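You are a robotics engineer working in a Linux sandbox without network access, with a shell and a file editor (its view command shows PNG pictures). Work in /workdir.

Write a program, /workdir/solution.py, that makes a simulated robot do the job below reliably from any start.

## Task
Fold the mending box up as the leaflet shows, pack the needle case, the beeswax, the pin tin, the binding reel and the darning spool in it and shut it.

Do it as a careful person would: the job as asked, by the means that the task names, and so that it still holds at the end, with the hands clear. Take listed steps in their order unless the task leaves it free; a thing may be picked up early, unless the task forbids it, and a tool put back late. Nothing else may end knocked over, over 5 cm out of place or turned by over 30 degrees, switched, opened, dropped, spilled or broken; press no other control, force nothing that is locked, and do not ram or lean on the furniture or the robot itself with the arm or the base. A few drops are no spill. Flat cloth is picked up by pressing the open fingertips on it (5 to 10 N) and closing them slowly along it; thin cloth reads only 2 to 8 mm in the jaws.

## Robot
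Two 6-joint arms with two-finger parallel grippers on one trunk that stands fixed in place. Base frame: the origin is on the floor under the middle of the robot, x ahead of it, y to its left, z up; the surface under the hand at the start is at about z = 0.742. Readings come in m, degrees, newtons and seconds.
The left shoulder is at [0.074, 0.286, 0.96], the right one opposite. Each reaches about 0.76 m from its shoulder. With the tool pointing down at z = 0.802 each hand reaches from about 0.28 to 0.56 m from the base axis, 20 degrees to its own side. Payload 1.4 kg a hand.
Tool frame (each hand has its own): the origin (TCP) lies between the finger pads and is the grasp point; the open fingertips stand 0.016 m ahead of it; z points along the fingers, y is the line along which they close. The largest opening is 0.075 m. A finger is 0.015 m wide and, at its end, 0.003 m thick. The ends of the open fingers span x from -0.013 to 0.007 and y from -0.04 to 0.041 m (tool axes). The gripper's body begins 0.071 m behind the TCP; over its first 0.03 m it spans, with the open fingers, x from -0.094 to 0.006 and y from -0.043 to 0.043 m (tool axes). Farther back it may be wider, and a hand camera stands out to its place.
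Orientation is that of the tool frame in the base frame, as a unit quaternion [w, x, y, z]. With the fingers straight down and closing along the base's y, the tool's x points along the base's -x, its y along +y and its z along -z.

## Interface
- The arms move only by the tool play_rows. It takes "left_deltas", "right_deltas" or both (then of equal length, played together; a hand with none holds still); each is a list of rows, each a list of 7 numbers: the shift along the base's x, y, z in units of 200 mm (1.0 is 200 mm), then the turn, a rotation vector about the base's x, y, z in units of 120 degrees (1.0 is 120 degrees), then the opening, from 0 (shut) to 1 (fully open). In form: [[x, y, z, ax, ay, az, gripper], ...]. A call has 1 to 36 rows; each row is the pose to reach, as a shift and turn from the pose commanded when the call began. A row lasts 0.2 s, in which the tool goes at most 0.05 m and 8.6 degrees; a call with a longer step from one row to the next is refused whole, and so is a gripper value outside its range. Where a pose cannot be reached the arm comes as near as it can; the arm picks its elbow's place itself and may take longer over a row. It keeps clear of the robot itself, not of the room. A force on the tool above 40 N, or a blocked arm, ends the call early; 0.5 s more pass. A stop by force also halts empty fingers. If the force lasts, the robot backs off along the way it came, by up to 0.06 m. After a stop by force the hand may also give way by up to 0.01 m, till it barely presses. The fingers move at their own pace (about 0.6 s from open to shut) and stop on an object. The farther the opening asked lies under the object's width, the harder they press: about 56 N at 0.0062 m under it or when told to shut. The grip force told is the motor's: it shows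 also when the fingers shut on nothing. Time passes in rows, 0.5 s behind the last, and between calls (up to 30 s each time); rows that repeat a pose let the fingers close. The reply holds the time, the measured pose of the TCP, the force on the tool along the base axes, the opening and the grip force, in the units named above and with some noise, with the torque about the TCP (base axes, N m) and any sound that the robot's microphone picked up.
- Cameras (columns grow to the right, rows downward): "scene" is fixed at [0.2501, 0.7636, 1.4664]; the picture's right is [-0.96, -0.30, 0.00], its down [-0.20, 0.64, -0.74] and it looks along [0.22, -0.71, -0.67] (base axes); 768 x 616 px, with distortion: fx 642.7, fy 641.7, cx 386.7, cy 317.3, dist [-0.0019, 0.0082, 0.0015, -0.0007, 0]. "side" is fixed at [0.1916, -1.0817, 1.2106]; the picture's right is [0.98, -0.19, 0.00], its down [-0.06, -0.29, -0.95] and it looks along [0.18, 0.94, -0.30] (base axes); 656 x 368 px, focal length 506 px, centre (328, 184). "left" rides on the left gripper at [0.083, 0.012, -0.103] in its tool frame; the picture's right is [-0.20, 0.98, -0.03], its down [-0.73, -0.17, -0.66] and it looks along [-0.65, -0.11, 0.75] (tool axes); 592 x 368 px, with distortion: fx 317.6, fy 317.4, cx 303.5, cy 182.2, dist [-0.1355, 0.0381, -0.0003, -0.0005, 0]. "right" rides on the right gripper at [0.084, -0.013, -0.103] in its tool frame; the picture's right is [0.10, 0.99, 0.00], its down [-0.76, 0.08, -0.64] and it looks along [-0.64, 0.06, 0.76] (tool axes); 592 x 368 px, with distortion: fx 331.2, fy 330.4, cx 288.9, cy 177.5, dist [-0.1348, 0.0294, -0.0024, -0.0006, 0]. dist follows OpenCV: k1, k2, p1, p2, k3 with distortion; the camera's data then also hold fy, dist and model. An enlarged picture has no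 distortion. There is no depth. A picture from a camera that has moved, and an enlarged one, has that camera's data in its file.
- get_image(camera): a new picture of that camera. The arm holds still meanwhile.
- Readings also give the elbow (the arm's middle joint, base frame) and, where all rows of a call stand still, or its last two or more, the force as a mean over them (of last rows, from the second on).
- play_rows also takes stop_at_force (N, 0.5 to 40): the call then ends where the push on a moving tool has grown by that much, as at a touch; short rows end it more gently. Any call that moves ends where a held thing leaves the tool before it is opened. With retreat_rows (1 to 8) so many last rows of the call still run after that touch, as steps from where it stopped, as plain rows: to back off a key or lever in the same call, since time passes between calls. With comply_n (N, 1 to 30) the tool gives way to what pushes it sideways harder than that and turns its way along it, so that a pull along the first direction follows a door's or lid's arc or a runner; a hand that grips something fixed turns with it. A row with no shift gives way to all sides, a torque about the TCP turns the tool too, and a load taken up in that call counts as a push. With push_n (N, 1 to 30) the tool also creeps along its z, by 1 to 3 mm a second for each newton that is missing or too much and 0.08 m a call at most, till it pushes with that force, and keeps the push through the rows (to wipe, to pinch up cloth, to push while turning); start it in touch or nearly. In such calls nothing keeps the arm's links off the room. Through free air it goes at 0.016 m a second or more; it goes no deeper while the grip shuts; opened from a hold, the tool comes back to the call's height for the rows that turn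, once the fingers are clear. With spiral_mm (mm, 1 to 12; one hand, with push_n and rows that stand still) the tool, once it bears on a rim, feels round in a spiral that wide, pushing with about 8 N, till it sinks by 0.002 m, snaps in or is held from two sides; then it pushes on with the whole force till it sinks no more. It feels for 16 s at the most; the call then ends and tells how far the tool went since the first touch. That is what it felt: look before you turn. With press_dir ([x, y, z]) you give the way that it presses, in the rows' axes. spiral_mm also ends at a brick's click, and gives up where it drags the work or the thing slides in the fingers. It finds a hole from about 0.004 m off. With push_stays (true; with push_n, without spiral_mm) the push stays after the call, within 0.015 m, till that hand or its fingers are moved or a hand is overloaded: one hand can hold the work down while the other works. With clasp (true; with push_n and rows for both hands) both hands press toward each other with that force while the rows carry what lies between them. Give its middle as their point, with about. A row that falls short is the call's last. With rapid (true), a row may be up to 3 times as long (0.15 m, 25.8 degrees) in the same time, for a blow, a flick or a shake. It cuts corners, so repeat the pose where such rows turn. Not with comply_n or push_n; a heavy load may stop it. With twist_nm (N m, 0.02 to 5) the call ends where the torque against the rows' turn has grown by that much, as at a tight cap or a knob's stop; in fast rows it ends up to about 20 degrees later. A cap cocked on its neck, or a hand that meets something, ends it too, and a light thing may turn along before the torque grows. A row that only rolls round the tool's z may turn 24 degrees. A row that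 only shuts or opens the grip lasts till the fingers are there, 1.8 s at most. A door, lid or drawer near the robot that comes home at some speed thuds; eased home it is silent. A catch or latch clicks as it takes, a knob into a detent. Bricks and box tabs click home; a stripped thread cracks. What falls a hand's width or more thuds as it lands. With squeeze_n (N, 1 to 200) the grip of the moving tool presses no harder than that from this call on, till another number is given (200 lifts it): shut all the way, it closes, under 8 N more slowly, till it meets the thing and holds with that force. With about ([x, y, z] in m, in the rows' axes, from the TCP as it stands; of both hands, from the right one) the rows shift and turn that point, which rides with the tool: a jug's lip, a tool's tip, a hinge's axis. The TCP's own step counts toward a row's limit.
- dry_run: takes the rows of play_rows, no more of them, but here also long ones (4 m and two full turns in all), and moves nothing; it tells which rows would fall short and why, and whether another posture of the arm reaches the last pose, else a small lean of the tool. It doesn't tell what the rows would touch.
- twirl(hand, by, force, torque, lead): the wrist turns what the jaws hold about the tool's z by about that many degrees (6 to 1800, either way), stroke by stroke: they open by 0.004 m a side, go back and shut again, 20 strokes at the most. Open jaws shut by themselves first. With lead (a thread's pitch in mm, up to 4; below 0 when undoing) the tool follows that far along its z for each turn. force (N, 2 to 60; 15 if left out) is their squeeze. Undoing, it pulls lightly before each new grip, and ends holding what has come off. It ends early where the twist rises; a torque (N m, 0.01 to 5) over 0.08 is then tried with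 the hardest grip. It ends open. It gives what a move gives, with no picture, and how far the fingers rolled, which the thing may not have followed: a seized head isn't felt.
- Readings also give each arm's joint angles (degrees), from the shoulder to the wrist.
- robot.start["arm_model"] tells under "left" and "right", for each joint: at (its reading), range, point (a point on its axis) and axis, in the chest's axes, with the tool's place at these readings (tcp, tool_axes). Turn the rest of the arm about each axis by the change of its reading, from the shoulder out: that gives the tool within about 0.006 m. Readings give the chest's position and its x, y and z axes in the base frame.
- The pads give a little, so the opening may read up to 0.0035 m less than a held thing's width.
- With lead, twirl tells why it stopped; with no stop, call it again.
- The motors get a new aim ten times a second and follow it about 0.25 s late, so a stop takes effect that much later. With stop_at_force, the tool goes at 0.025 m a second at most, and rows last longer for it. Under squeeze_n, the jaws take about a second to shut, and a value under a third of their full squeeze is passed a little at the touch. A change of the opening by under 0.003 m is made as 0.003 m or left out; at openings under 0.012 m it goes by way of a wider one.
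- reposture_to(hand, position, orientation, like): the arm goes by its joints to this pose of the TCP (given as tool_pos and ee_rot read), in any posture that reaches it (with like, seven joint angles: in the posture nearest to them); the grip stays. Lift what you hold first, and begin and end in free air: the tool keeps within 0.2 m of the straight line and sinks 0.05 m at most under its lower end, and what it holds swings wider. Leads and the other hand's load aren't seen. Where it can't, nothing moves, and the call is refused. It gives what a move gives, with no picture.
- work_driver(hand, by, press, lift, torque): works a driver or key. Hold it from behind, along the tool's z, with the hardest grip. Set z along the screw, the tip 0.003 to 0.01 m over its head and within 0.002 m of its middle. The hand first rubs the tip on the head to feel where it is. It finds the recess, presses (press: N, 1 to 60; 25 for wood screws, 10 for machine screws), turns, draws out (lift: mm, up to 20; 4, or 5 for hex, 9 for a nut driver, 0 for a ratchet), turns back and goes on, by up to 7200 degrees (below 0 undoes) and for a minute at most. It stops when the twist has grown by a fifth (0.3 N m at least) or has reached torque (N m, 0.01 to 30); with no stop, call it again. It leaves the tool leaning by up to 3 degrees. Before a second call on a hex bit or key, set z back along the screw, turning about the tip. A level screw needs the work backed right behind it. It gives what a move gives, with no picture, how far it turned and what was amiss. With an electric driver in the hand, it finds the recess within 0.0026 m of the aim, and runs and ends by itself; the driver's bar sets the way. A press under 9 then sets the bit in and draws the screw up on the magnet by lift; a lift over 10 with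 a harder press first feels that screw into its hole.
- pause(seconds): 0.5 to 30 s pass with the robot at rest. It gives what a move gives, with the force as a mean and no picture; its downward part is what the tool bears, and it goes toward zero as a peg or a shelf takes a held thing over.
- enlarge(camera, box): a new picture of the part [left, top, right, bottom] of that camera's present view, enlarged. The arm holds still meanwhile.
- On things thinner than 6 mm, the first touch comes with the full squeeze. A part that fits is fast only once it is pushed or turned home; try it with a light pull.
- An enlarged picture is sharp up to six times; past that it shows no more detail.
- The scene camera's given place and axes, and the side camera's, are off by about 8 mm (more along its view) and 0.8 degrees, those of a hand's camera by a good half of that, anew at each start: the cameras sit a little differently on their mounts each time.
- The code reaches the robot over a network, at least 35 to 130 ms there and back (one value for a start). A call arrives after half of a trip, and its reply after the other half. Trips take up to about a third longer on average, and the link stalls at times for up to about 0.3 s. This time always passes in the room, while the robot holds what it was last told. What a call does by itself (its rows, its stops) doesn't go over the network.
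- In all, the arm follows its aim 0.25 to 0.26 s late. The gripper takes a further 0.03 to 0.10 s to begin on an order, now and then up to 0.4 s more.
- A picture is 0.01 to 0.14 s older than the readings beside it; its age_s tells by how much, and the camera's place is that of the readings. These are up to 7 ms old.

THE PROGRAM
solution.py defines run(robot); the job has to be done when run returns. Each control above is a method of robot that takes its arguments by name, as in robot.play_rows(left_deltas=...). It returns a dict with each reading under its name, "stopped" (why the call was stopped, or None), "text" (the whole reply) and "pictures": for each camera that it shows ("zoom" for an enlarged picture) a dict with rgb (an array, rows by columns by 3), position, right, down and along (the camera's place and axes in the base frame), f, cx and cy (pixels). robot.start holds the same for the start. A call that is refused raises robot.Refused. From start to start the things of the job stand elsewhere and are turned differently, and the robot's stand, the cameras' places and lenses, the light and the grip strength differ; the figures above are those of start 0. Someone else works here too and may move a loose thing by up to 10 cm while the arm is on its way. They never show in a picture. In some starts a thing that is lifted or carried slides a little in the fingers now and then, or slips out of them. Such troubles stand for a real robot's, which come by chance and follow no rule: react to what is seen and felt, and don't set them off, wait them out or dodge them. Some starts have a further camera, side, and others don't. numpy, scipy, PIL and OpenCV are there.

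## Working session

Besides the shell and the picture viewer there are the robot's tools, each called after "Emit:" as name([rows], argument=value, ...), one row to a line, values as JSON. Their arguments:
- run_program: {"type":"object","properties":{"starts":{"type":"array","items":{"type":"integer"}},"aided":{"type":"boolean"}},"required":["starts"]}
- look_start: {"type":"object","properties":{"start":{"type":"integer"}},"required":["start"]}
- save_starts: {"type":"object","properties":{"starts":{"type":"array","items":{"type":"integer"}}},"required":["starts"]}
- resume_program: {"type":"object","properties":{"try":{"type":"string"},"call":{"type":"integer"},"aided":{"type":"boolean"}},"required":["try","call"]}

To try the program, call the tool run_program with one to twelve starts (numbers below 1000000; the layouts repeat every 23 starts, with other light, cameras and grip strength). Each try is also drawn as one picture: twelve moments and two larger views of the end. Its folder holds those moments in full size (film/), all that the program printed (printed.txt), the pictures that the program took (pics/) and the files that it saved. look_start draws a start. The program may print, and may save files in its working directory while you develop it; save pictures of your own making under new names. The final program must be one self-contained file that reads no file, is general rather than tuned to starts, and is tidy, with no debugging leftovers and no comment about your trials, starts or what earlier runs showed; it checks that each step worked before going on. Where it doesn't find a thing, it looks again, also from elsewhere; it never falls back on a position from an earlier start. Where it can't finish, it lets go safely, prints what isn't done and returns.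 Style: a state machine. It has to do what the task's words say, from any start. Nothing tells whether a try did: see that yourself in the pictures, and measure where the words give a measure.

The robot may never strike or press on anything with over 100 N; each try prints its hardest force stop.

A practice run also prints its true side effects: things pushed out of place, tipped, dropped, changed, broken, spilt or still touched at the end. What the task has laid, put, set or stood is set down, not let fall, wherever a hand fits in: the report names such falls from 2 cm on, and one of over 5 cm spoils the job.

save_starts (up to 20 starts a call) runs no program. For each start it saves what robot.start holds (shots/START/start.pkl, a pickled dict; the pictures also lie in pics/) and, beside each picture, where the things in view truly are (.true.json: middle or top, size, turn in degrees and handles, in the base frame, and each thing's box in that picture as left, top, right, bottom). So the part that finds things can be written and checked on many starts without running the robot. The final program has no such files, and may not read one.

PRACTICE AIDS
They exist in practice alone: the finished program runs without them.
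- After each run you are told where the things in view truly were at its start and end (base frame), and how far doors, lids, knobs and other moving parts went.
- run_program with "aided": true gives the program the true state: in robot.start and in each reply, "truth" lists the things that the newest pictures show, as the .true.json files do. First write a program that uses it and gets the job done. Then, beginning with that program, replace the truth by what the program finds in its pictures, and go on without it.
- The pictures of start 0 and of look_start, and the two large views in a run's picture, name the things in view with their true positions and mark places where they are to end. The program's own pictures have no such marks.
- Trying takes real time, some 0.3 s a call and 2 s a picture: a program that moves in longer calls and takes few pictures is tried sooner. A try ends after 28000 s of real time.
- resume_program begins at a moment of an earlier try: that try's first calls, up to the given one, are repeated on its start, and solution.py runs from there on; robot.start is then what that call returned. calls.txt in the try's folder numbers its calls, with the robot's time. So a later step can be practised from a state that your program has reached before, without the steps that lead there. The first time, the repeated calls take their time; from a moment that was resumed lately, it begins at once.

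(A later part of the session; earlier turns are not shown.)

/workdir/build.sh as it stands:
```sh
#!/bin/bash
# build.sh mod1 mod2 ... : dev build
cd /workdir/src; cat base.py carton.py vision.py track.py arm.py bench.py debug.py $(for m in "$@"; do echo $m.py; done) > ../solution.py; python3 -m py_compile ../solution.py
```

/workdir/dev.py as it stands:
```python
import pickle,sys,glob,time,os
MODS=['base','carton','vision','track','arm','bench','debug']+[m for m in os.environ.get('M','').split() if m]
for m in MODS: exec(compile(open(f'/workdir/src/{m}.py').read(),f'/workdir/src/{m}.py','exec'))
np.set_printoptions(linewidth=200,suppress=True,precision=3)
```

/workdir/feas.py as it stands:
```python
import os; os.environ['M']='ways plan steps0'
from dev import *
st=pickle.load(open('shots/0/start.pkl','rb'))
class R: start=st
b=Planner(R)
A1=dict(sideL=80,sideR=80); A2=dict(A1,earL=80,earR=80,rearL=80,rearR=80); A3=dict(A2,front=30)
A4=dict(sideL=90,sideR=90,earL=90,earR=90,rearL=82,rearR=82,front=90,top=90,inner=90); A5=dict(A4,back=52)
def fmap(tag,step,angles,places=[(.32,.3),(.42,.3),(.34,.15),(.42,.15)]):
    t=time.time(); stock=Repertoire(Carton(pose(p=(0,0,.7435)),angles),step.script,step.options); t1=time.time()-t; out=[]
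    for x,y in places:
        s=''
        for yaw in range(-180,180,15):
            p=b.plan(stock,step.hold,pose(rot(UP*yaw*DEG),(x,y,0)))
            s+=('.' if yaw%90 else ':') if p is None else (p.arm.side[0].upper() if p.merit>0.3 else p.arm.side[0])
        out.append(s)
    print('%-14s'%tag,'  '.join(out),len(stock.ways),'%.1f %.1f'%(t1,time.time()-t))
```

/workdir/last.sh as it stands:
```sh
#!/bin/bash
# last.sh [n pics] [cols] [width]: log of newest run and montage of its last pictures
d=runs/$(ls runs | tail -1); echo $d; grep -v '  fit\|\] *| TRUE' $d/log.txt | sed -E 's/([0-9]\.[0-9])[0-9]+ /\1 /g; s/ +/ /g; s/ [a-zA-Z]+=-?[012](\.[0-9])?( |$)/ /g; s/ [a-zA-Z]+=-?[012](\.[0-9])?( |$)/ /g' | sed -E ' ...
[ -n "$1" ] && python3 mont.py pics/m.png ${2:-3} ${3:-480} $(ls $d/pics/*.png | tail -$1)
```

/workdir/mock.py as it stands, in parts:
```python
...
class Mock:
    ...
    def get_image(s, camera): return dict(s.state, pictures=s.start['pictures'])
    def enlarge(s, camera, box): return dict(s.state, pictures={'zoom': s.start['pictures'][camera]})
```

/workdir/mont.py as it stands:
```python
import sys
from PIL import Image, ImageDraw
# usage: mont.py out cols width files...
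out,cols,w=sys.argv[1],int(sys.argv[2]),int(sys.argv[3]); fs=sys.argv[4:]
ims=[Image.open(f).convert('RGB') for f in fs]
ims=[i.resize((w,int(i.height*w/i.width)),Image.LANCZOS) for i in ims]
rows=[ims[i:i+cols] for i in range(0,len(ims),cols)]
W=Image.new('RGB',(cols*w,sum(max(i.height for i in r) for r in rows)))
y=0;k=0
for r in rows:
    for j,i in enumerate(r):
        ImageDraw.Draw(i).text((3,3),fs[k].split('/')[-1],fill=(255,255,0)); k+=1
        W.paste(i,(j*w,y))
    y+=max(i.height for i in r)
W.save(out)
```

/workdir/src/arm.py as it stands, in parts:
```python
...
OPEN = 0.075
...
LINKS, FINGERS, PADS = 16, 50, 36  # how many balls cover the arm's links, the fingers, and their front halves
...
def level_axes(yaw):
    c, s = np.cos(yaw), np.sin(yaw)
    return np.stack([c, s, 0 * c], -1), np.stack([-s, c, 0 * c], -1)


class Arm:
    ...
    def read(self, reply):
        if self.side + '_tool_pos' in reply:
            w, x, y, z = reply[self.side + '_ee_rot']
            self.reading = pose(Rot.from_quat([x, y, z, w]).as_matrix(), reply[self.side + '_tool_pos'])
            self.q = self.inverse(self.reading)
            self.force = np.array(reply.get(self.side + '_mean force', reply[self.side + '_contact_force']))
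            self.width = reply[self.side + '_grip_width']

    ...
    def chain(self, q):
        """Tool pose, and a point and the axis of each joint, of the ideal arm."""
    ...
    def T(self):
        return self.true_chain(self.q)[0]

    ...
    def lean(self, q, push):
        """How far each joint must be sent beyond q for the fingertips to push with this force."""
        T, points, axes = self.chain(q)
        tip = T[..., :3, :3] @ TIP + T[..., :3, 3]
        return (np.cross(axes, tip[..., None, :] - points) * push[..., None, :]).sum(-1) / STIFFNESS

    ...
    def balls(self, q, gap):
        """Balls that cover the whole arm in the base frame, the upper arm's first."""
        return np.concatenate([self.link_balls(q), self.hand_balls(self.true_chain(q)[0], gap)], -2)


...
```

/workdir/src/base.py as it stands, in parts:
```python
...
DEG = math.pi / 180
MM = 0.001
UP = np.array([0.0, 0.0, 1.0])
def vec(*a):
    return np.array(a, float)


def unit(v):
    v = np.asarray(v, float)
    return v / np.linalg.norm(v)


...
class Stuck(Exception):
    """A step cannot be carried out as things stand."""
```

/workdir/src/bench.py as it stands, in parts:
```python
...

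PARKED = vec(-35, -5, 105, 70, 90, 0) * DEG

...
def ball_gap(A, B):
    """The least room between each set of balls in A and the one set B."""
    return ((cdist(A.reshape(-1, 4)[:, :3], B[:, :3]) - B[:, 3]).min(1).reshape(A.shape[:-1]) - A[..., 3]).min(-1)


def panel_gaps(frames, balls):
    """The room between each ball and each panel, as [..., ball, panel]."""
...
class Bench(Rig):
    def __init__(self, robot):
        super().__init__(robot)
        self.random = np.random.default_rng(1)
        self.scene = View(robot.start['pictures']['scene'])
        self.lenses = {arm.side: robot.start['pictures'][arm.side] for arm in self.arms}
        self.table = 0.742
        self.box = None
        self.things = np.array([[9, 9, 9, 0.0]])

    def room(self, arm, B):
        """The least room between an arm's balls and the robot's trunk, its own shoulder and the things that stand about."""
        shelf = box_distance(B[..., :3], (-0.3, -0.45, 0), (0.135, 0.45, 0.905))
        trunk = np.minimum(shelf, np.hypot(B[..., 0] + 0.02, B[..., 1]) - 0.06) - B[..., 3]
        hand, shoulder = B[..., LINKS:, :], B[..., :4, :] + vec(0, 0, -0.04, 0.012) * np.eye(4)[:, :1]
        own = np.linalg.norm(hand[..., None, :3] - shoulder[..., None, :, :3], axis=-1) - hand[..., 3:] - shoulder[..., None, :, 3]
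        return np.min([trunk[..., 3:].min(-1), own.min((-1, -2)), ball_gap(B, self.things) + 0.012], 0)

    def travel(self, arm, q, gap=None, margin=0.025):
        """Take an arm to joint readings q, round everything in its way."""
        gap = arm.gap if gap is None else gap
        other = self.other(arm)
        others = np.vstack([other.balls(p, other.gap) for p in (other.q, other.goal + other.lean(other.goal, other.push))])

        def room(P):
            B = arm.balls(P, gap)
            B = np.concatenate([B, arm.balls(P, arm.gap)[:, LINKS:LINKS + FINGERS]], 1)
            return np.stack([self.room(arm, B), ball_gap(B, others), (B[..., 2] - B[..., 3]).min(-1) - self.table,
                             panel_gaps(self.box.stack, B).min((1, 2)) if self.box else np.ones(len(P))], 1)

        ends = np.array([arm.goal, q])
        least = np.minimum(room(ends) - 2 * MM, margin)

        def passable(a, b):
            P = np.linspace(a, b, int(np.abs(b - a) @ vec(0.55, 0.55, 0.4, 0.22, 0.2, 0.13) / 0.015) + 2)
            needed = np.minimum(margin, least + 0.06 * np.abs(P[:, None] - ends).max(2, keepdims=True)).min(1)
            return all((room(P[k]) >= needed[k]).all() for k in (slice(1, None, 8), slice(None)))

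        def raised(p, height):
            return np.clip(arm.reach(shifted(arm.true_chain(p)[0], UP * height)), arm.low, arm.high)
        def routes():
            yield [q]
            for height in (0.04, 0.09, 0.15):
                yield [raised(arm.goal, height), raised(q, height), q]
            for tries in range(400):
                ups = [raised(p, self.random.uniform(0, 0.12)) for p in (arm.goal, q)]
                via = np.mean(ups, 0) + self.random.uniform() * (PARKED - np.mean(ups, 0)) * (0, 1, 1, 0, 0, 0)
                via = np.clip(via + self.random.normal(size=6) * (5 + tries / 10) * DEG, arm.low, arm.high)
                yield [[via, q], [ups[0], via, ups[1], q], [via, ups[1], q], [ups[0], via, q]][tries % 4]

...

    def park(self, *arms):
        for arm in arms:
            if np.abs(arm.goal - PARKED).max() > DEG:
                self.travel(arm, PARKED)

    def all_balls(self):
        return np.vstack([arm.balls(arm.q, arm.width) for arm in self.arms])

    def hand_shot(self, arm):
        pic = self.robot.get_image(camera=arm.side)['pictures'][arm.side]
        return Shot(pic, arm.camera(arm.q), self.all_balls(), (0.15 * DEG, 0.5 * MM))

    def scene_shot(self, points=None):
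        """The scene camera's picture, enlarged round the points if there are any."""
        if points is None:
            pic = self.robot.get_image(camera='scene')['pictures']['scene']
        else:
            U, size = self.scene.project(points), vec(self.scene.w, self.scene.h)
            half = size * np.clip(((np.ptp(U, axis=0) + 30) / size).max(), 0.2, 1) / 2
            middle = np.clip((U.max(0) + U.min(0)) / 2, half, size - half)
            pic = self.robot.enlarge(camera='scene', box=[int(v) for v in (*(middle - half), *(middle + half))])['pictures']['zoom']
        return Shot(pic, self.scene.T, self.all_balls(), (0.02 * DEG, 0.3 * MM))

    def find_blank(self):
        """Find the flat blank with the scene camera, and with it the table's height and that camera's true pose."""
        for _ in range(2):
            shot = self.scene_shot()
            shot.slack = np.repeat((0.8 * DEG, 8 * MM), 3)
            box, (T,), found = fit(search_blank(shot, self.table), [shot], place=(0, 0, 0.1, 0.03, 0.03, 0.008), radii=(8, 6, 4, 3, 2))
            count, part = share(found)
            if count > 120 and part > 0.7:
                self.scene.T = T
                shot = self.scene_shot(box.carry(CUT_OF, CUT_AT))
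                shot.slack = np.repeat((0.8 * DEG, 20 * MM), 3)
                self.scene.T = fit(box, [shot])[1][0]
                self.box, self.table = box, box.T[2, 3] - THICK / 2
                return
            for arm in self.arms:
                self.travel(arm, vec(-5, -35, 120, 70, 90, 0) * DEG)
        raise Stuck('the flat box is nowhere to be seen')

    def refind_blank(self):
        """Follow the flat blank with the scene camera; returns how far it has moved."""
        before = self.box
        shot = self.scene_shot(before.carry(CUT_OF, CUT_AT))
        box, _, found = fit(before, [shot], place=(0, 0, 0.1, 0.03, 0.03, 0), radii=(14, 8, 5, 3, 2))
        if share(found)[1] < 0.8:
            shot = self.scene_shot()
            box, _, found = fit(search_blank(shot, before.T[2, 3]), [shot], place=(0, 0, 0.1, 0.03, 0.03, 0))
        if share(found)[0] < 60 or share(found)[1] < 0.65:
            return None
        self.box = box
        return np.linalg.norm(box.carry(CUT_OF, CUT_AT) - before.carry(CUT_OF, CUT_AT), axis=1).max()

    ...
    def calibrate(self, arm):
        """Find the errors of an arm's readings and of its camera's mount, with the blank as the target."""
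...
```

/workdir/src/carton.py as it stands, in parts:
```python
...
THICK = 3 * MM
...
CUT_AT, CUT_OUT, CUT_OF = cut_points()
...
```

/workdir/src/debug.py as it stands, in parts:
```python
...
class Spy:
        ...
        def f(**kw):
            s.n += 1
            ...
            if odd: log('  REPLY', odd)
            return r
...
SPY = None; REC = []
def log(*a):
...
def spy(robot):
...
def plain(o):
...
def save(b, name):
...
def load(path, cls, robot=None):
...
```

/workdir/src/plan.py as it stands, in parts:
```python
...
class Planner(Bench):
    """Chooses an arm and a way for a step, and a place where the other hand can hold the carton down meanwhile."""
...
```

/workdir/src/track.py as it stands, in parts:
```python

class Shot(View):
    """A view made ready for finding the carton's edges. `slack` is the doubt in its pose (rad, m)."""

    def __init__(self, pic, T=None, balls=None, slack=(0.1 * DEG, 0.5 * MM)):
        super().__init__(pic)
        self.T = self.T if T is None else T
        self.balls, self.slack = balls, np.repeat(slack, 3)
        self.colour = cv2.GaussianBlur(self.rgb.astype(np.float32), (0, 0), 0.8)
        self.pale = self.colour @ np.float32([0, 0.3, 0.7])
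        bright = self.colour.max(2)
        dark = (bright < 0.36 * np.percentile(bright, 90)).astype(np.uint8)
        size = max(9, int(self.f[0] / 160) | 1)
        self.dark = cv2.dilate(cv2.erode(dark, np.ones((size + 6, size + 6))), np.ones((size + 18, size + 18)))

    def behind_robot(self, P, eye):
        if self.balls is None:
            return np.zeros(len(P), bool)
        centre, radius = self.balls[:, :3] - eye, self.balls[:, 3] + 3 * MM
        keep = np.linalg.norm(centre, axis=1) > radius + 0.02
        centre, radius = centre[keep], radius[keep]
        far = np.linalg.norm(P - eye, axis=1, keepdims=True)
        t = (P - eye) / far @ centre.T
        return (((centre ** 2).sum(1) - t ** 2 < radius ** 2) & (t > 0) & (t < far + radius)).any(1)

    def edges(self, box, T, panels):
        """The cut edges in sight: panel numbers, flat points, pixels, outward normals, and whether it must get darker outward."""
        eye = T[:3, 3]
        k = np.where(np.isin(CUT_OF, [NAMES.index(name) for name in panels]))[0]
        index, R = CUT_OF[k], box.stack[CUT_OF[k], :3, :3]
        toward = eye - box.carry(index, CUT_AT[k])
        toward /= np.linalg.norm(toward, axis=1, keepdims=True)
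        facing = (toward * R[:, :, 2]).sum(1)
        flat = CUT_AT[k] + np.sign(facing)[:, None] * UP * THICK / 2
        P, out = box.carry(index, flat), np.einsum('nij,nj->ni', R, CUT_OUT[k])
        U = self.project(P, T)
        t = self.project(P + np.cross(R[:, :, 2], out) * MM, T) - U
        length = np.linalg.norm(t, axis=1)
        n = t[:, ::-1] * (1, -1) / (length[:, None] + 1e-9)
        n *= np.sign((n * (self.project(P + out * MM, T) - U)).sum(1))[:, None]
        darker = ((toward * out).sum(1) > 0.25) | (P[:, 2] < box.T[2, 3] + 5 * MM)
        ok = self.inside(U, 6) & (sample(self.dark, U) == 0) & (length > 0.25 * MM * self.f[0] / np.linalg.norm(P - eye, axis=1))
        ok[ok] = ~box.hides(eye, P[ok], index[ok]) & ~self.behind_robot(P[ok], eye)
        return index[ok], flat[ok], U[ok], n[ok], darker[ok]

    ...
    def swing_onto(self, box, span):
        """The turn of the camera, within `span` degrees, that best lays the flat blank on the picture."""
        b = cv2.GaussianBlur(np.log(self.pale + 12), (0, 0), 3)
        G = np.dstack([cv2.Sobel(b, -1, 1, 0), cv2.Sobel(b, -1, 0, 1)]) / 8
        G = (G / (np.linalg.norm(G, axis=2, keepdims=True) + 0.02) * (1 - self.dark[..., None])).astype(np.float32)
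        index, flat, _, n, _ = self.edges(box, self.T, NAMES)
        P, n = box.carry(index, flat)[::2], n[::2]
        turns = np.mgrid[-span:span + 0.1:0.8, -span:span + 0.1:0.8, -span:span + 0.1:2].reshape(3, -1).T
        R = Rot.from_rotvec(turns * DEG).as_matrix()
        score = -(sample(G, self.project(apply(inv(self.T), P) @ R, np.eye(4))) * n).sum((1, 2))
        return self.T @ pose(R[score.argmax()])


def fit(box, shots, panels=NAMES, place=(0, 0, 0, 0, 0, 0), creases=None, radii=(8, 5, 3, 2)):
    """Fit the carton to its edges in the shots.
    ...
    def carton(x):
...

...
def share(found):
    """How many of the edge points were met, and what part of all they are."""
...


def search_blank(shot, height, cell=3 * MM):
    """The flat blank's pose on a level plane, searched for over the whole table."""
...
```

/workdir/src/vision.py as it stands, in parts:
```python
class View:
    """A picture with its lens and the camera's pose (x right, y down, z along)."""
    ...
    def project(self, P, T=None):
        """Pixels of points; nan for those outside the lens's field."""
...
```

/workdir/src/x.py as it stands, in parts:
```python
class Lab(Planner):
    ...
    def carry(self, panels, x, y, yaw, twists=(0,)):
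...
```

```bash
cd /workdir && N=60 ./last.sh; python3 mont.py pics/m.png 4 400 $(ls runs/042*/pics/*zoom.png | tail -12)
```

```text
runs/042_start18
[647 992s] peep | TRUE [0.397, 0.25, 0.742] -149.0 0 back=90.6 flap=52.4 lid=58.7
[651 994s] hold err [-0.5 -1.8 0.91] push [-0. -0.6 -1.15] w 44.5 lid=61.8 0
[657 1000s] peep | TRUE [0.397, 0.25, 0.742] -149.0 0 back=90.6 flap=52.4 lid=61.8
[661 1002s] brace err [-3.3 -1. 2.11] push [0. 0. 0.] w 0.0 lid=61.7 0
[664 1004s] tuck err [ 0.2 -0.9 -0.08] push [ 0. 1.2 -2.11] w 44.5 flap=66.7 lid=64.3 0
[665 1004s] peep | TRUE [0.396, 0.251, 0.742] -149.0 0 back=89.9 flap=66.7 lid=64.3
[671 1008s] tuck err [ 0.2 -0.4 -0.74] push [ 0. 2.2 -2.47] w 44.5 flap=83.6 lid=69 0
[672 1008s] peep | TRUE [0.396, 0.251, 0.742] -149.0 0 back=87.9 flap=83.6 lid=69
[679 1012s] tuck err [ 0.3 -1.1 0.22] push [ 0. 2.8 -2.54] w 44.5 back=84.7 flap=87.9 lid=75.4 0
[680 1012s] peep | TRUE [0.397, 0.25, 0.742] -149.0 0 back=84.7 flap=88.1 lid=75.4
[688 1017s] tuck err [ 0.9 -0.6 -0.26] push [ 0. 3.2 -2.42] w 44.8 back=85.4 flap=96.5 lid=79 0
[689 1017s] peep | TRUE [0.397, 0.249, 0.742] -148.0 0 back=85.4 flap=96.5 lid=79
[694 1020s] tuck err [ 1.3 -0.0 -1.41] push [ 0. 3.4 -2.04] w 44.8 back=86.2 flap=98.5 lid=84.9 0
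[695 1020s] peep | TRUE [0.397, 0.249, 0.742] -148.0 0 back=86.2 flap=98.5 lid=84.9
[699 1022s] free err [-0.2 -2.2 0.29] push [-0. -0.3 -1.96] w 48.6 back=86.1 flap=90.3 lid=84.2 0
[700 1022s] peep | TRUE [0.396, 0.251, 0.742] -148.0 0 back=86.1 flap=90.3 lid=84.2
[704 1024s] free err [-0.8 -1.1 0.01] push [-0. -0.3 -1.96] w 51.7 back=86.1 flap=90.3 lid=84.2 0
[705 1024s] peep | TRUE [0.396, 0.251, 0.742] -148.0 0 back=86.1 flap=90.3 lid=84.2
[709 1026s] free err [-0.5 -1.2 0.76] push [-0. -0.3 -1.96] w 51.7 back=86.1 flap=90.3 lid=84.2 0
[710 1026s] peep | TRUE [0.396, 0.251, 0.742] -148.0 0 back=86.1 flap=90.3 lid=84.2
[714 1028s] shut err [-1.9 -1.9 -0.11] push [-0. -0. -4.] w 51.7 back=87.2 flap=85 lid=94.6 0
[715 1028s] peep | TRUE [0.396, 0.251, 0.742] -148.0 0 back=87.2 flap=85 lid=94.6
[719 1030s] press err [-1.7 -1.7 2.19] push [ -0. -0. -12.] w 51.7 back=87.2 flap=84.7 lid=94.8 0
[720 1030s] peep | TRUE [0.396, 0.251, 0.742] -148.0 0 back=87.2 flap=84.7 lid=94.8 top=80.5
[724 1034s] peep | TRUE [0.396, 0.251, 0.742] -148.0 0 back=87.2 flap=84.7 lid=94.8 top=80.5
[728 1037s] peep | TRUE [0.396, 0.251, 0.742] -148.0 0 back=87.2 flap=84.6 lid=94.8 top=80.5
[734 1046s] shut | TRUE [0.396, 0.251, 0.742] -148.0 0 flap=84.6 lid=94.8 top=80.5
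```

View /workdir/pics/m.png

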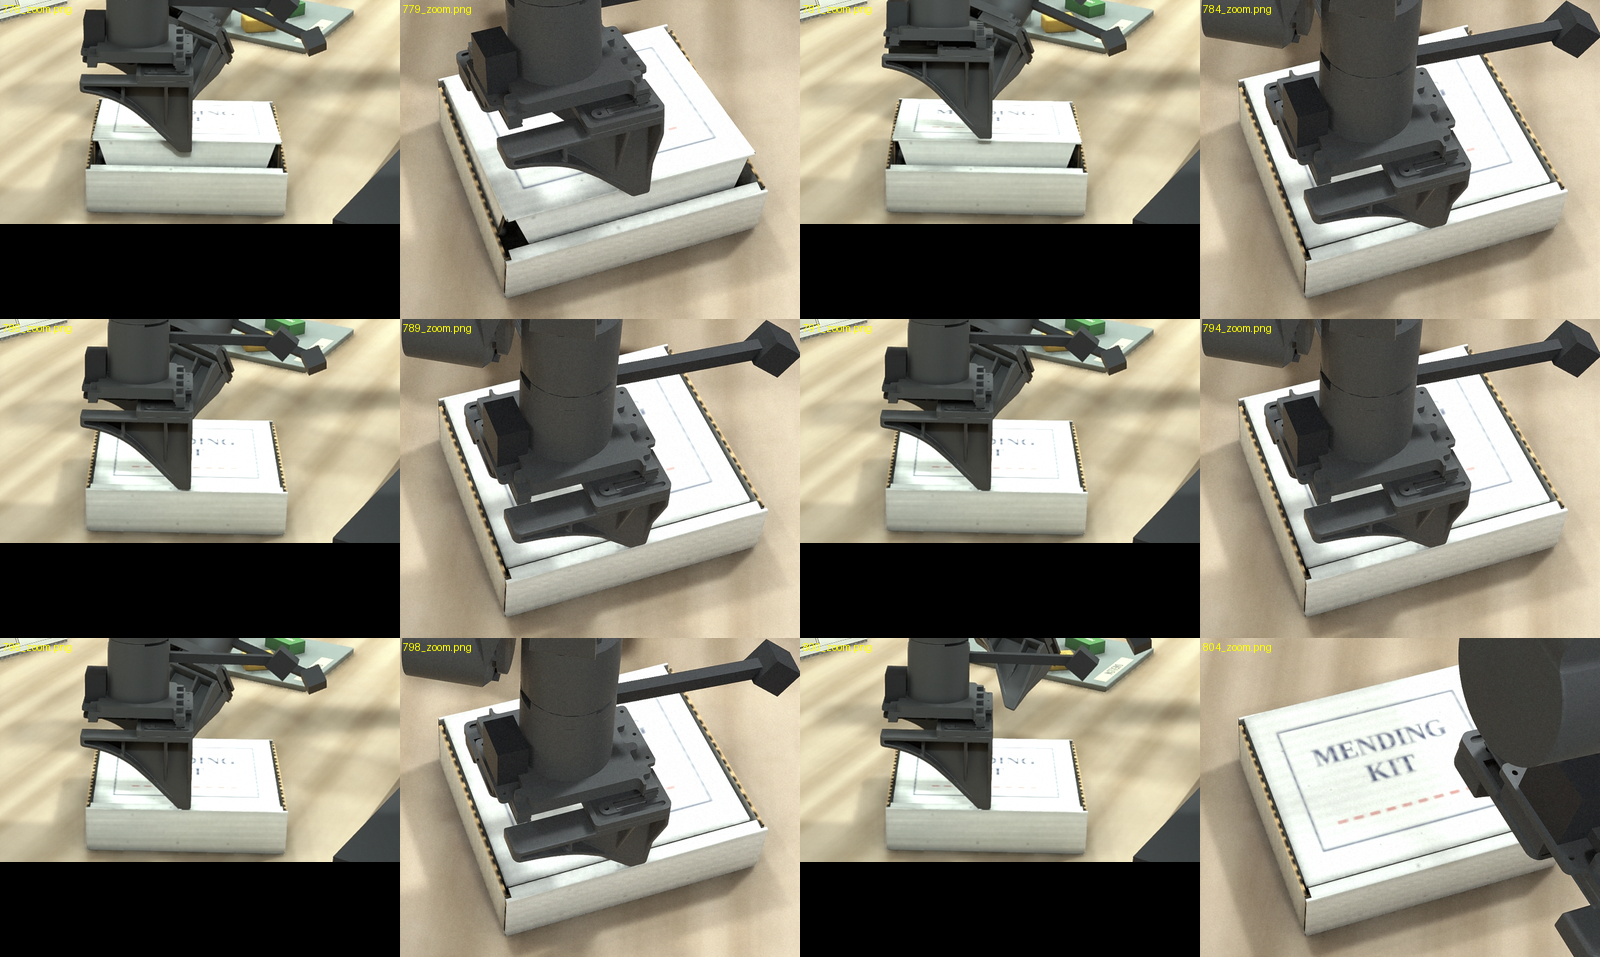

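```bash
cd /workdir
mkdir -p old/v1 && cp src/*.py old/v1/ && python3 top.py
```

```text
(no output)
```

View /workdir/pics/m.png

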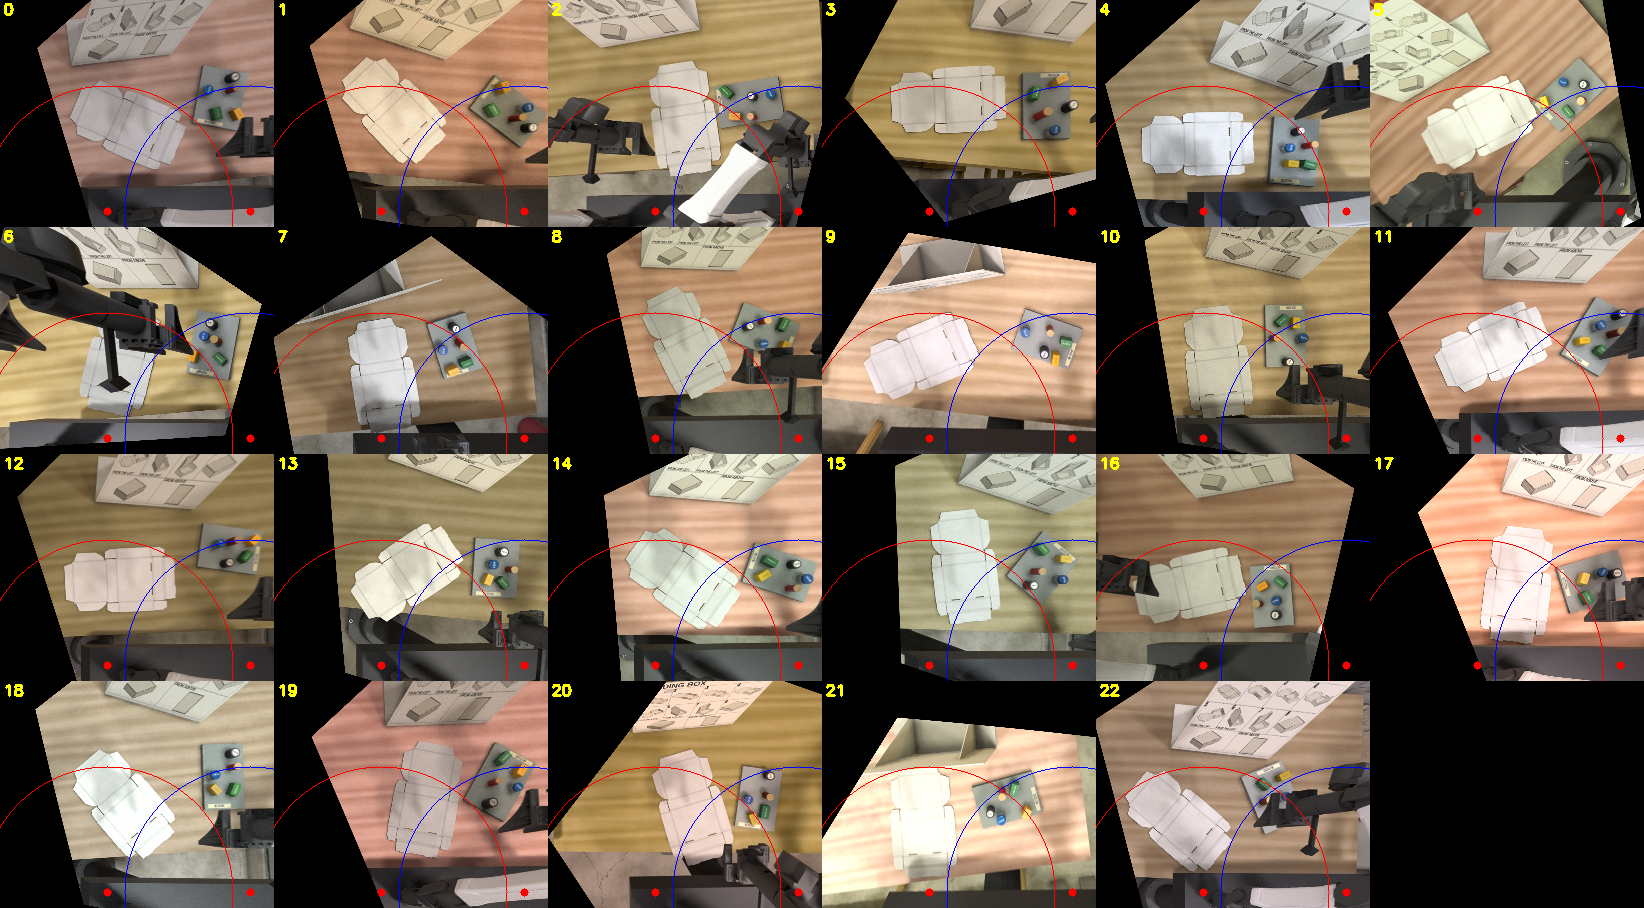

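```bash
cd /workdir && cat > t2.py <<'E'
from feas import *
print(b.left.low/DEG,b.left.high/DEG)
C=[vec(j,s,e,70,90,0)*DEG for s,e in ((-5,105),(-35,120)) for j in (-35,-10,-60,-80,15)]
for q in C: B=b.left.balls(q,OPEN); print(q/DEG,b.left.chain(q)[0][:3,3],round(b.room(b.left,B),3),B[:,:3].min(0),B[:,:3].max(0))
P=np.array([(x,y,z) for x in np.arange(.2,.65,.03) for y in np.arange(-.3,.5,.03) for z in (.75,.85)])
for s in sorted(map(int,os.listdir('shots'))):
    st=pickle.load(open(f'shots/{s}/start.pkl','rb')); v=Shot(st['pictures']['scene']); o=[]
    for a in b.arms:
        for q in C: v.balls=a.balls(q,OPEN); o.append('%2d'%(100*v.behind_robot(P,v.T[:3,3]).mean()))
        o.append('|')
    print(s,v.T[:3,3].round(2),'side' in st['pictures'] and np.round(st['pictures']['side']['position'],1),*o)
E
python3 t2.py
```

```text
[-146.5  -86.5   27.   -86.5   12.  -116.5] [171.5 116.5 173.5  86.5 168.  116.5]
[-35.  -5. 105.  70.  90.   0.] [0.262 0.442 0.995] 0.065 [0.051 0.298 0.96 ] [0.344 0.522 1.265]
[-10.  -5. 105.  70.  90.   0.] [0.303 0.343 0.995] 0.065 [0.051 0.292 0.96 ] [0.375 0.405 1.266]
[-60.  -5. 105.  70.  90.   0.] [0.183 0.514 0.995] 0.065 [0.052 0.297 0.96 ] [0.259 0.598 1.265]
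[-80.  -5. 105.  70.  90.   0.] [0.103 0.543 0.995] 0.065 [0.049 0.297 0.96 ] [0.162 0.619 1.265]
[ 15.  -5. 105.  70.  90.   0.] [0.299 0.236 0.995] 0.065 [0.051 0.169 0.96 ] [0.374 0.301 1.266]
[-35. -35. 120.  70.  90.   0.] [0.198 0.397 1.021] 0.024 [-0.053  0.224  0.96 ] [0.261 0.465 1.259]
[-10. -35. 120.  70.  90.   0.] [0.226 0.329 1.021] 0.024 [-0.075  0.275  0.96 ] [0.276 0.388 1.259]
[-60. -35. 120.  70.  90.   0.] [0.144 0.446 1.021] 0.024 [-0.011  0.186  0.96 ] [0.208 0.511 1.258]
[-80. -35. 120.  70.  90.   0.] [0.089 0.466 1.021] 0.024 [0.032 0.17  0.96 ] [0.144 0.52  1.258]
[ 15. -35. 120.  70.  90.   0.] [0.223 0.256 1.021] 0.024 [-0.072  0.195  0.96 ] [0.276 0.334 1.259]
0 [0.25 0.76 1.47] [ 0.2 -1.1  1.2] 43 36  5  0 18  7 14  0  0 10 |  0  0  0  0  0  0  0  0  0  0 |
1 [0.3  0.87 1.37] [0.5 1.6 1.6] 30 21  1  0  9  2  3  0  0  3 |  0  0  0  0  0  0  0  0  0  0 |
2 [ 0.21 -0.88  1.9 ] [0.3 0.9 1.2]  0  0  0  0  1  0  0  0  0  0 | 14 24  1  0 26  5 10  0  0 11 |
3 [0.04 0.75 1.33] [ 0.  -1.   1.1] 30 23 60 65 15 34 24 37 19 14 |  0  0  0  0  0  0  0  0  0  0 |
4 [0.15 0.92 1.35] [-0.1  1.7  1.4] 35 21 38  0  9 15 11  9  0  5 |  0  0  0  0  0  0  0  0  0  0 |
5 [ 0.55 -0.49  1.71] [ 0.5 -0.9  1.1]  0  0  0  0  2  0  0  0  0  0 |  0  3  0  0  7  0  0  0  0  0 |
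6 [ 0.28 -0.58  1.35] [0.2 0.9 1.1]  0  0  0  0  0  0  0  0  0  0 | 62 71  0  0 38  2 17  0  0 12 |
7 [0.98 0.59 1.46] [-0.8  1.9  1.6]  0  0  0  0  0  0  0  0  0  0 |  0  0  0  0  0  0  0  0  0  0 |
8 [0.37 0.63 1.52] [0.2 1.4 1.5]  9 27  0  0 22  0  1  0  0  1 |  0  0  0  0  0  0  0  0  0  0 |
9 [ 1.18 -0.12  1.57] [-0.1  1.3  1.1]  0  0  0  0  0  0  0  0  0  0 |  0  0  0  0  0  0  0  0  0  0 |
10 [0.43 0.68 1.57] [0.5 1.3 1.3]  5 18  0  0 18  0  0  0  0  0 |  0  0  0  0  0  0  0  0  0  0 |
11 [0.17 0.82 1.38] [-0.4  1.4  1.4] 46 29 37  0 16 18 18  6  0 10 |  0  0  0  0  0  0  0  0  0  0 |
12 [0.27 0.76 1.44] [ 0.  -0.7  1. ] 41 34  3  0 17  5 10  0  0  9 |  0  0  0  0  0  0  0  0  0  0 |
13 [0.5  0.71 1.6 ] [0.1 1.5 1.6]  2 11  0  0 12  0  0  0  0  0 |  0  0  0  0  0  0  0  0  0  0 |
14 [0.38 0.78 1.46] [0.2 1.6 1.4] 13 27  0  0 14  0  0  0  0  0 |  0  0  0  0  0  0  0  0  0  0 |
15 [0.45 1.02 1.51] [ 0.1 -0.7  1.1]  7 15  0  0  9  0  0  0  0  0 |  0  0  0  0  0  0  0  0  0  0 |
16 [ 0.31 -0.46  1.71] [-0.   0.9  1.3]  0  0  0  0  3  0  0  0  0  0 |  0 12  0  0 18  0  3  0  0  4 |
17 [0.24 0.63 1.44] [ 0.8 -0.9  1.2] 53 50  4  0 24  9 20  0  0 13 |  0  0  0  0  0  0  0  0  0  0 |
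18 [0.36 0.77 1.48] [-0.1  1.1  1.3] 17 30  0  0 15  0  1  0  0  2 |  0  0  0  0  0  0  0  0  0  0 |
19 [0.12 0.97 1.52] [ 0.1 -0.8  1.1] 42 26 34  0 15 20 17 10  0 11 |  0  0  0  0  0  0  0  0  0  0 |
20 [0.77 0.5  1.62] [-0.1  1.   1.4]  0  0  0  0  0  0  0  0  0  0 |  0  0  0  0  0  0  0  0  0  0 |
21 [ 1.17 -0.04  1.43] [0.2 0.9 1.3]  0  0  0  0  0  0  0  0  0  0 |  0  0  0  0  0  0  0  0  0  0 |
22 [0.16 1.15 1.77] [-0.1  1.4  1.1] 32 29 14  0 17 13 17  2  0 12 |  0  0  0  0  0  0  0  0  0  0 |
23 [0.98 0.51 1.46] [0.2 0.9 1.3]  0  0  0  0  0  0  0  0  0  0 |  0  0  0  0  0  0  0  0  0  0 |
25 [ 0.34 -0.91  1.9 ] [0.1 0.9 1.2]  0  0  0  0  1  0  0  0  0  0 |  9 20  0  0 21  1  5  0  0  5 |
28 [ 0.63 -0.69  1.5 ] [ 0.4 -1.2  1.3]  0  0  0  0  0  0  0  0  0  0 |  0  2  0  0  2  0  0  0  0  0 |
29 [0.3  0.77 1.38] [-0.5  1.3  1.3] 36 27  1  0 14  2  4  0  0  4 |  0  0  0  0  0  0  0  0  0  0 |
30 [0.91 0.35 1.53] [ 0.3 -0.6  1. ]  0  0  0  0  0  0  0  0  0  0 |  0  0  0  0  0  0  0  0  0  0 |
32 [-0.23  1.04  1.57] [ 0.7 -0.9  1.2] 36 29 54 62 26 31 25 39 37 20 |  0  0  0  0  0  0  0  0  0  0 |
39 [ 0.41 -0.54  1.67] [0.  1.  1.1]  0  0  0  0  2  0  0  0  0  0 |  0 12  0  0 16  0  0  0  0  0 |
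43 [-0.42 -1.    2.07] [0.  1.1 1.3]  0  0  0  0  2  0  0  0  0  0 | 38 37 32 26 34 34 33 32 30 30 |
44 [ 0.21 -0.51  1.69] [0.1 0.9 1.1]  0  0  0  0  2  0  0  0  0  0 |  4 20  0  0 26  2  8  0  0 11 |
45 [0.21 1.31 1.53] [ 0.2 -0.6  1. ] 21 13 12  0  6  5  6  1  0  4 |  0  0  0  0  0  0  0  0  0  0 |
46 [0.01 0.71 1.39] [ 0.1 -0.7  1.1] 40 24 78 72 21 40 30 51 30 21 |  0  0  0  0  0  0  0  0  0  0 |
48 [0.31 0.6  1.66] [ 0.5 -0.8  1.1] 12 21  0  0 24  1  5  0  0  6 |  0  0  0  0  0  0  0  0  0  0 |
52 [ 0.56 -0.7   1.59] [0.1 0.7 1.3]  0  0  0  0  0  0  0  0  0  0 |  0  7  0  0  8  0  0  0  0  0 |
53 [ 0.99 -0.46  1.48] [-0.3  1.2  1.1]  0  0  0  0  0  0  0  0  0  0 |  0  0  0  0  0  0  0  0  0  0 |
```

```bash
cd /workdir && python3 - <<'E'
s=open('src/bench.py').read()
s=s.replace("PARKED = vec(-35, -5, 105, 70, 90, 0) * DEG","PARKING = [vec(swing, -28, 114, 70, 90, 0) * DEG for swing in (-45, -62, -25, -80, 0, 22)]")
s=s.replace("(PARKED - np.mean(ups, 0))","(PARKING[0] - np.mean(ups, 0))")
s=s.replace("        self.scene = View(robot.start['pictures']['scene'])\n","        self.fixed = {name: View(pic) for name, pic in robot.start['pictures'].items() if name in ('scene', 'side')}\n")
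s=s.replace("        self.table = 0.742\n","        self.parking = {arm: sorted(PARKING, key=lambda q: self.hidden_by(arm.balls(q, OPEN))) for arm in self.arms}\n        self.table = 0.742\n")
s=s.replace("    def room(self, arm, B):\n        \"\"\"The least",'''    def hidden_by(self, balls):
        """How much of the space in front of the robot the balls hide from the scene camera, in steps of 2 percent."""
        P = np.mgrid[0.2:0.65:0.03, -0.3:0.5:0.03, 0.75:0.86:0.1].reshape(3, -1).T
        return round(50 * behind(balls, P, self.fixed['scene'].T[:3, 3]).mean())

    def room(self, arm, B):
        """The least''')
a=s.index('    def park('); e=s.index('    def refind_blank')
s=s[:a]+'''    def park(self, *arms):
        for arm in arms:
            if np.abs(arm.goal - self.parking[arm][0]).max() > DEG:
                self.travel(arm, self.parking[arm][0])

    def vantage(self, arm, point, distance, bearing=None):
        """A posture from which the hand's camera looks down on the point, if wished from this bearing; or None."""
        Q = self.random.uniform(vec(-30, -20, 35, -30, 40, -112), vec(85, 80, 140, 84, 140, 112), (40000, 6)) * DEG
        C = arm.camera(Q)
        toward = point - C[:, :3, 3]
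        far = np.linalg.norm(toward, axis=1)
        toward /= far[:, None]
        wish = -UP if bearing is None else -unit(UP + 0.7 * level_axes(bearing)[0])
        cost = 3 * np.abs(np.log(far / distance)) + 2 * np.linalg.norm(toward - wish, axis=1) + 0.4 * np.abs(Q - arm.goal).max(1)
        centred = np.where((toward * C[:, :3, 2]).sum(1) > 0.97)[0]
        Q = Q[centred[np.argsort(cost[centred])[:150]]]
        Q = Q[self.clearances(arm, Q, OPEN).min(1) > 0.035] if len(Q) else Q
        return Q[0] if len(Q) else None

    def all_balls(self):
        return np.vstack([arm.balls(arm.q, arm.width) for arm in self.arms])

    def hand_shot(self, arm):
        pic = self.robot.get_image(camera=arm.side)['pictures'][arm.side]
        return Shot(pic, arm.camera(arm.q), self.all_balls(), (0.15 * DEG, 0.5 * MM))

    def fixed_shot(self, camera, points=None):
        """A fixed camera's picture, enlarged round the points if there are any."""
        view = self.fixed[camera]
        if points is None:
            pic = self.robot.get_image(camera=camera)['pictures'][camera]
        else:
            U, size = np.nan_to_num(view.project(points)), vec(view.w, view.h)
            half = size * np.clip(((np.ptp(U, axis=0) + 30) / size).max(), 0.2, 0.95) / 2
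            middle = np.clip((U.max(0) + U.min(0)) / 2, half, size - half)
            pic = self.robot.enlarge(camera=camera, box=[int(v) for v in (*(middle - half), *(middle + half))])['pictures']['zoom']
        return Shot(pic, view.T, self.all_balls(), (0.05 * DEG, MM))

    def register(self, camera):
        """Find a fixed camera's true pose from the flat blank. Tells whether it sees enough of it."""
        for points in (None, self.box.carry(CUT_OF, CUT_AT)):
            shot = self.fixed_shot(camera, points)
            shot.slack = np.repeat((0.8 * DEG, 20 * MM), 3)
            if points is None:
                shot.T = shot.swing_onto(self.box, 3)
            _, (self.fixed[camera].T,), found = fit(self.box, [shot])
        count, part = share(found)
        log('register', camera, count, part)  #D
        return count > 100 and part > 0.7

    def find_blank(self):
        """Find the flat blank, and with it the table's height and the fixed cameras' true poses."""
        for _ in PARKING:
            self.park(*self.arms)
            for camera in sorted(self.fixed):
                shot = self.fixed_shot(camera)
                shot.slack = np.repeat((0.8 * DEG, 8 * MM), 3)
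                box, _, found = fit(search_blank(shot, self.table), [shot], place=(0, 0, 0.1, 0.03, 0.03, 0.008), radii=(8, 6, 4, 3, 2))
                count, part = share(found)
                log('blank', camera, count, part)  #D
                if count > 120 and part > 0.7:
                    self.box, self.table = box, box.T[2, 3] - THICK / 2
                    self.fixed = {name: view for name, view in self.fixed.items() if self.register(name)}
                    return
            for postures in self.parking.values():
                postures.append(postures.pop(0))
        raise Stuck('the flat box is nowhere to be seen')

'''+s[e:]
s=s.replace("self.scene_shot(before.carry","self.fixed_shot('scene', before.carry").replace("self.scene_shot()","self.fixed_shot('scene')")
a=s.index('    def travel('); e=s.index("        ends = np.array([arm.goal, q])")
s=s[:a]+'''    def clearances(self, arm, Q, gap):
        """For each posture, the arm's room from what stands about, from the other arm, the table and the carton."""
        other = self.other(arm)
        others = np.vstack([other.balls(q, other.gap) for q in (other.q, other.goal + other.lean(other.goal, other.push))])
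        B = np.concatenate([arm.balls(Q, gap), arm.balls(Q, arm.gap)[:, LINKS:LINKS + FINGERS]], 1)
        return np.stack([self.room(arm, B), ball_gap(B, others), (B[..., 2] - B[..., 3]).min(-1) - self.table,
                         panel_gaps(self.box.stack, B).min((1, 2)) if self.box else np.ones(len(Q))], 1)

    def travel(self, arm, q, gap=None, margin=0.025):
        """Take an arm to joint readings q, round everything in its way."""
        gap = arm.gap if gap is None else gap
'''+s[e:]
s=s.replace("np.minimum(room(ends) -","np.minimum(self.clearances(arm, ends, gap) -").replace("(room(P[k]) >=","(self.clearances(arm, P[k], gap) >=")
open('src/bench.py','w').write(s)
s=open('src/track.py').read()
a=s.index('    def behind_robot'); e=s.index('    def edges')
s=s[:a]+s[e:]
s=s.replace('''

class Shot(View):''','''

def behind(balls, P, eye):
    """Which points lie behind one of the balls."""
    centre, radius = balls[:, :3] - eye, balls[:, 3] + 3 * MM
    keep = np.linalg.norm(centre, axis=1) > radius + 0.02
    centre, radius = centre[keep], radius[keep]
    far = np.linalg.norm(P - eye, axis=1, keepdims=True)
    t = (P - eye) / far @ centre.T
    return (((centre ** 2).sum(1) - t ** 2 < radius ** 2) & (t > 0) & (t < far + radius)).any(1)


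class Shot(View):''').replace("~self.behind_robot(P[ok], eye)","~behind(self.balls, P[ok], eye)").replace("balls=None, slack","balls=np.zeros((0, 4)), slack")
s=s.replace("        turns = np.mgrid[-span:span + 0.1:0.8, -span:span + 0.1:0.8, -span:span + 0.1:2].reshape(3, -1).T","        steps = np.arange(-span, span + 0.1, 4.5 / self.f[0] / DEG)\n        turns = np.array(list(itertools.product(steps, steps, np.linspace(-span, span, 9))))")
open('src/track.py','w').write(s)
E
cat > src/c.py <<'E'

def run(robot):
    b = Planner(spy(robot)); D = {}
    try:
        b.find_blank(); D['truth'] = {t['name']: t for t in robot.start['truth']}
        D['wide'] = {n: b.fixed_shot(n) for n in sorted(b.fixed)[::-1]}; D['truth'].update(SPY.truth); D['box'] = b.box
        its = [t for n, t in D['truth'].items() if n in ('needle case', 'beeswax', 'pin tin', 'binding reel', 'darning spool')]
        P = np.array([t['centre'] for t in its])
        D['zoom'] = {n: b.fixed_shot(n, np.vstack([P + .04, P - .04])) for n in b.fixed}
        for a in b.arms: b.calibrate(a)
        save(b, 'cal'); D['hand'] = []
        for a, p, d in [(b.right, P.mean(0), .3)] + [(b.right, p, .2) for p in P[:3]] + [(b.left, vec(.38, .4, .74), .4)]:
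            q = b.vantage(a, p, d); b.park(b.other(a))
            if q is not None: b.travel(a, q); D['hand'].append((b.hand_shot(a), SPY.truth))
    except Exception:
        import traceback; log(traceback.format_exc()[-900:])
    pickle.dump(plain(D), open('data.pkl', 'wb'))
E
./build.sh ways plan c && cat > t2.py <<'E'
import os; os.environ['M']='ways plan'
from dev import *
import dev
exec(open('mock.py').read(),dev.__dict__)
os.chdir('/tmp'); os.system('rm -f log.txt')
for n in (0,6,32,9,46):
    m=dev.Mock(pickle.load(open('/workdir/shots/%d/start.pkl'%n,'rb'))); b=Planner(spy(m)); t=time.time()
    try: b.find_blank()
    except Stuck as e: print(e); continue
    t1=time.time(); q=b.vantage(b.right,vec(.6,-.2,.76),.2); print(n,list(b.fixed),q/DEG,b.right.camera(q)[:3,2:].T,t1-t,time.time()-t1); b.travel(b.right,q)
os.system('cat log.txt')
E
python3 t2.py
```

```text
[3 6s] blank scene 467 1.0
[5 6s] register scene 467 1.0
[7 6s] register side 421 0.99
[3 5s] blank scene 295 0.95
[5 5s] register scene 295 0.95
[7 5s] register side 465 1.0
[3 4s] blank scene 467 1.0
[5 4s] register scene 467 1.0
[7 4s] register side 464 0.99
[3 4s] blank scene 467 1.0
[5 4s] register scene 467 1.0
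[7 4s] register side 450 0.96
[3 4s] blank scene 467 1.0
[5 4s] register scene 467 1.0
[7 4s] register side 466 1.0
0 ['scene', 'side'] [ 25.286  57.595  55.77   57.106 119.547 -88.098] [[ 0.05   0.219 -0.974]
 [ 0.582 -0.212  1.005]] 2.284132957458496 0.09769892692565918
6 ['scene', 'side'] [ 25.286  57.595  55.77   57.106 119.547 -88.098] [[ 0.019  0.153 -0.988]
 [ 0.582 -0.212  1.008]] 2.3327438831329346 0.09036707878112793
32 ['scene', 'side'] [ 25.286  57.595  55.77   57.106 119.547 -88.098] [[ 0.145  0.131 -0.981]
 [ 0.576 -0.208  1.002]] 2.3197107315063477 0.09247756004333496
9 ['scene', 'side'] [ 25.286  57.595  55.77   57.106 119.547 -88.098] [[ 0.1    0.19  -0.977]
 [ 0.581 -0.213  1.005]] 2.3621833324432373 0.09468579292297363
46 ['scene', 'side'] [ 25.286  57.595  55.77   57.106 119.547 -88.098] [[ 0.01   0.244 -0.97 ]
 [ 0.577 -0.21   1.007]] 2.302739143371582 0.09416389465332031
```

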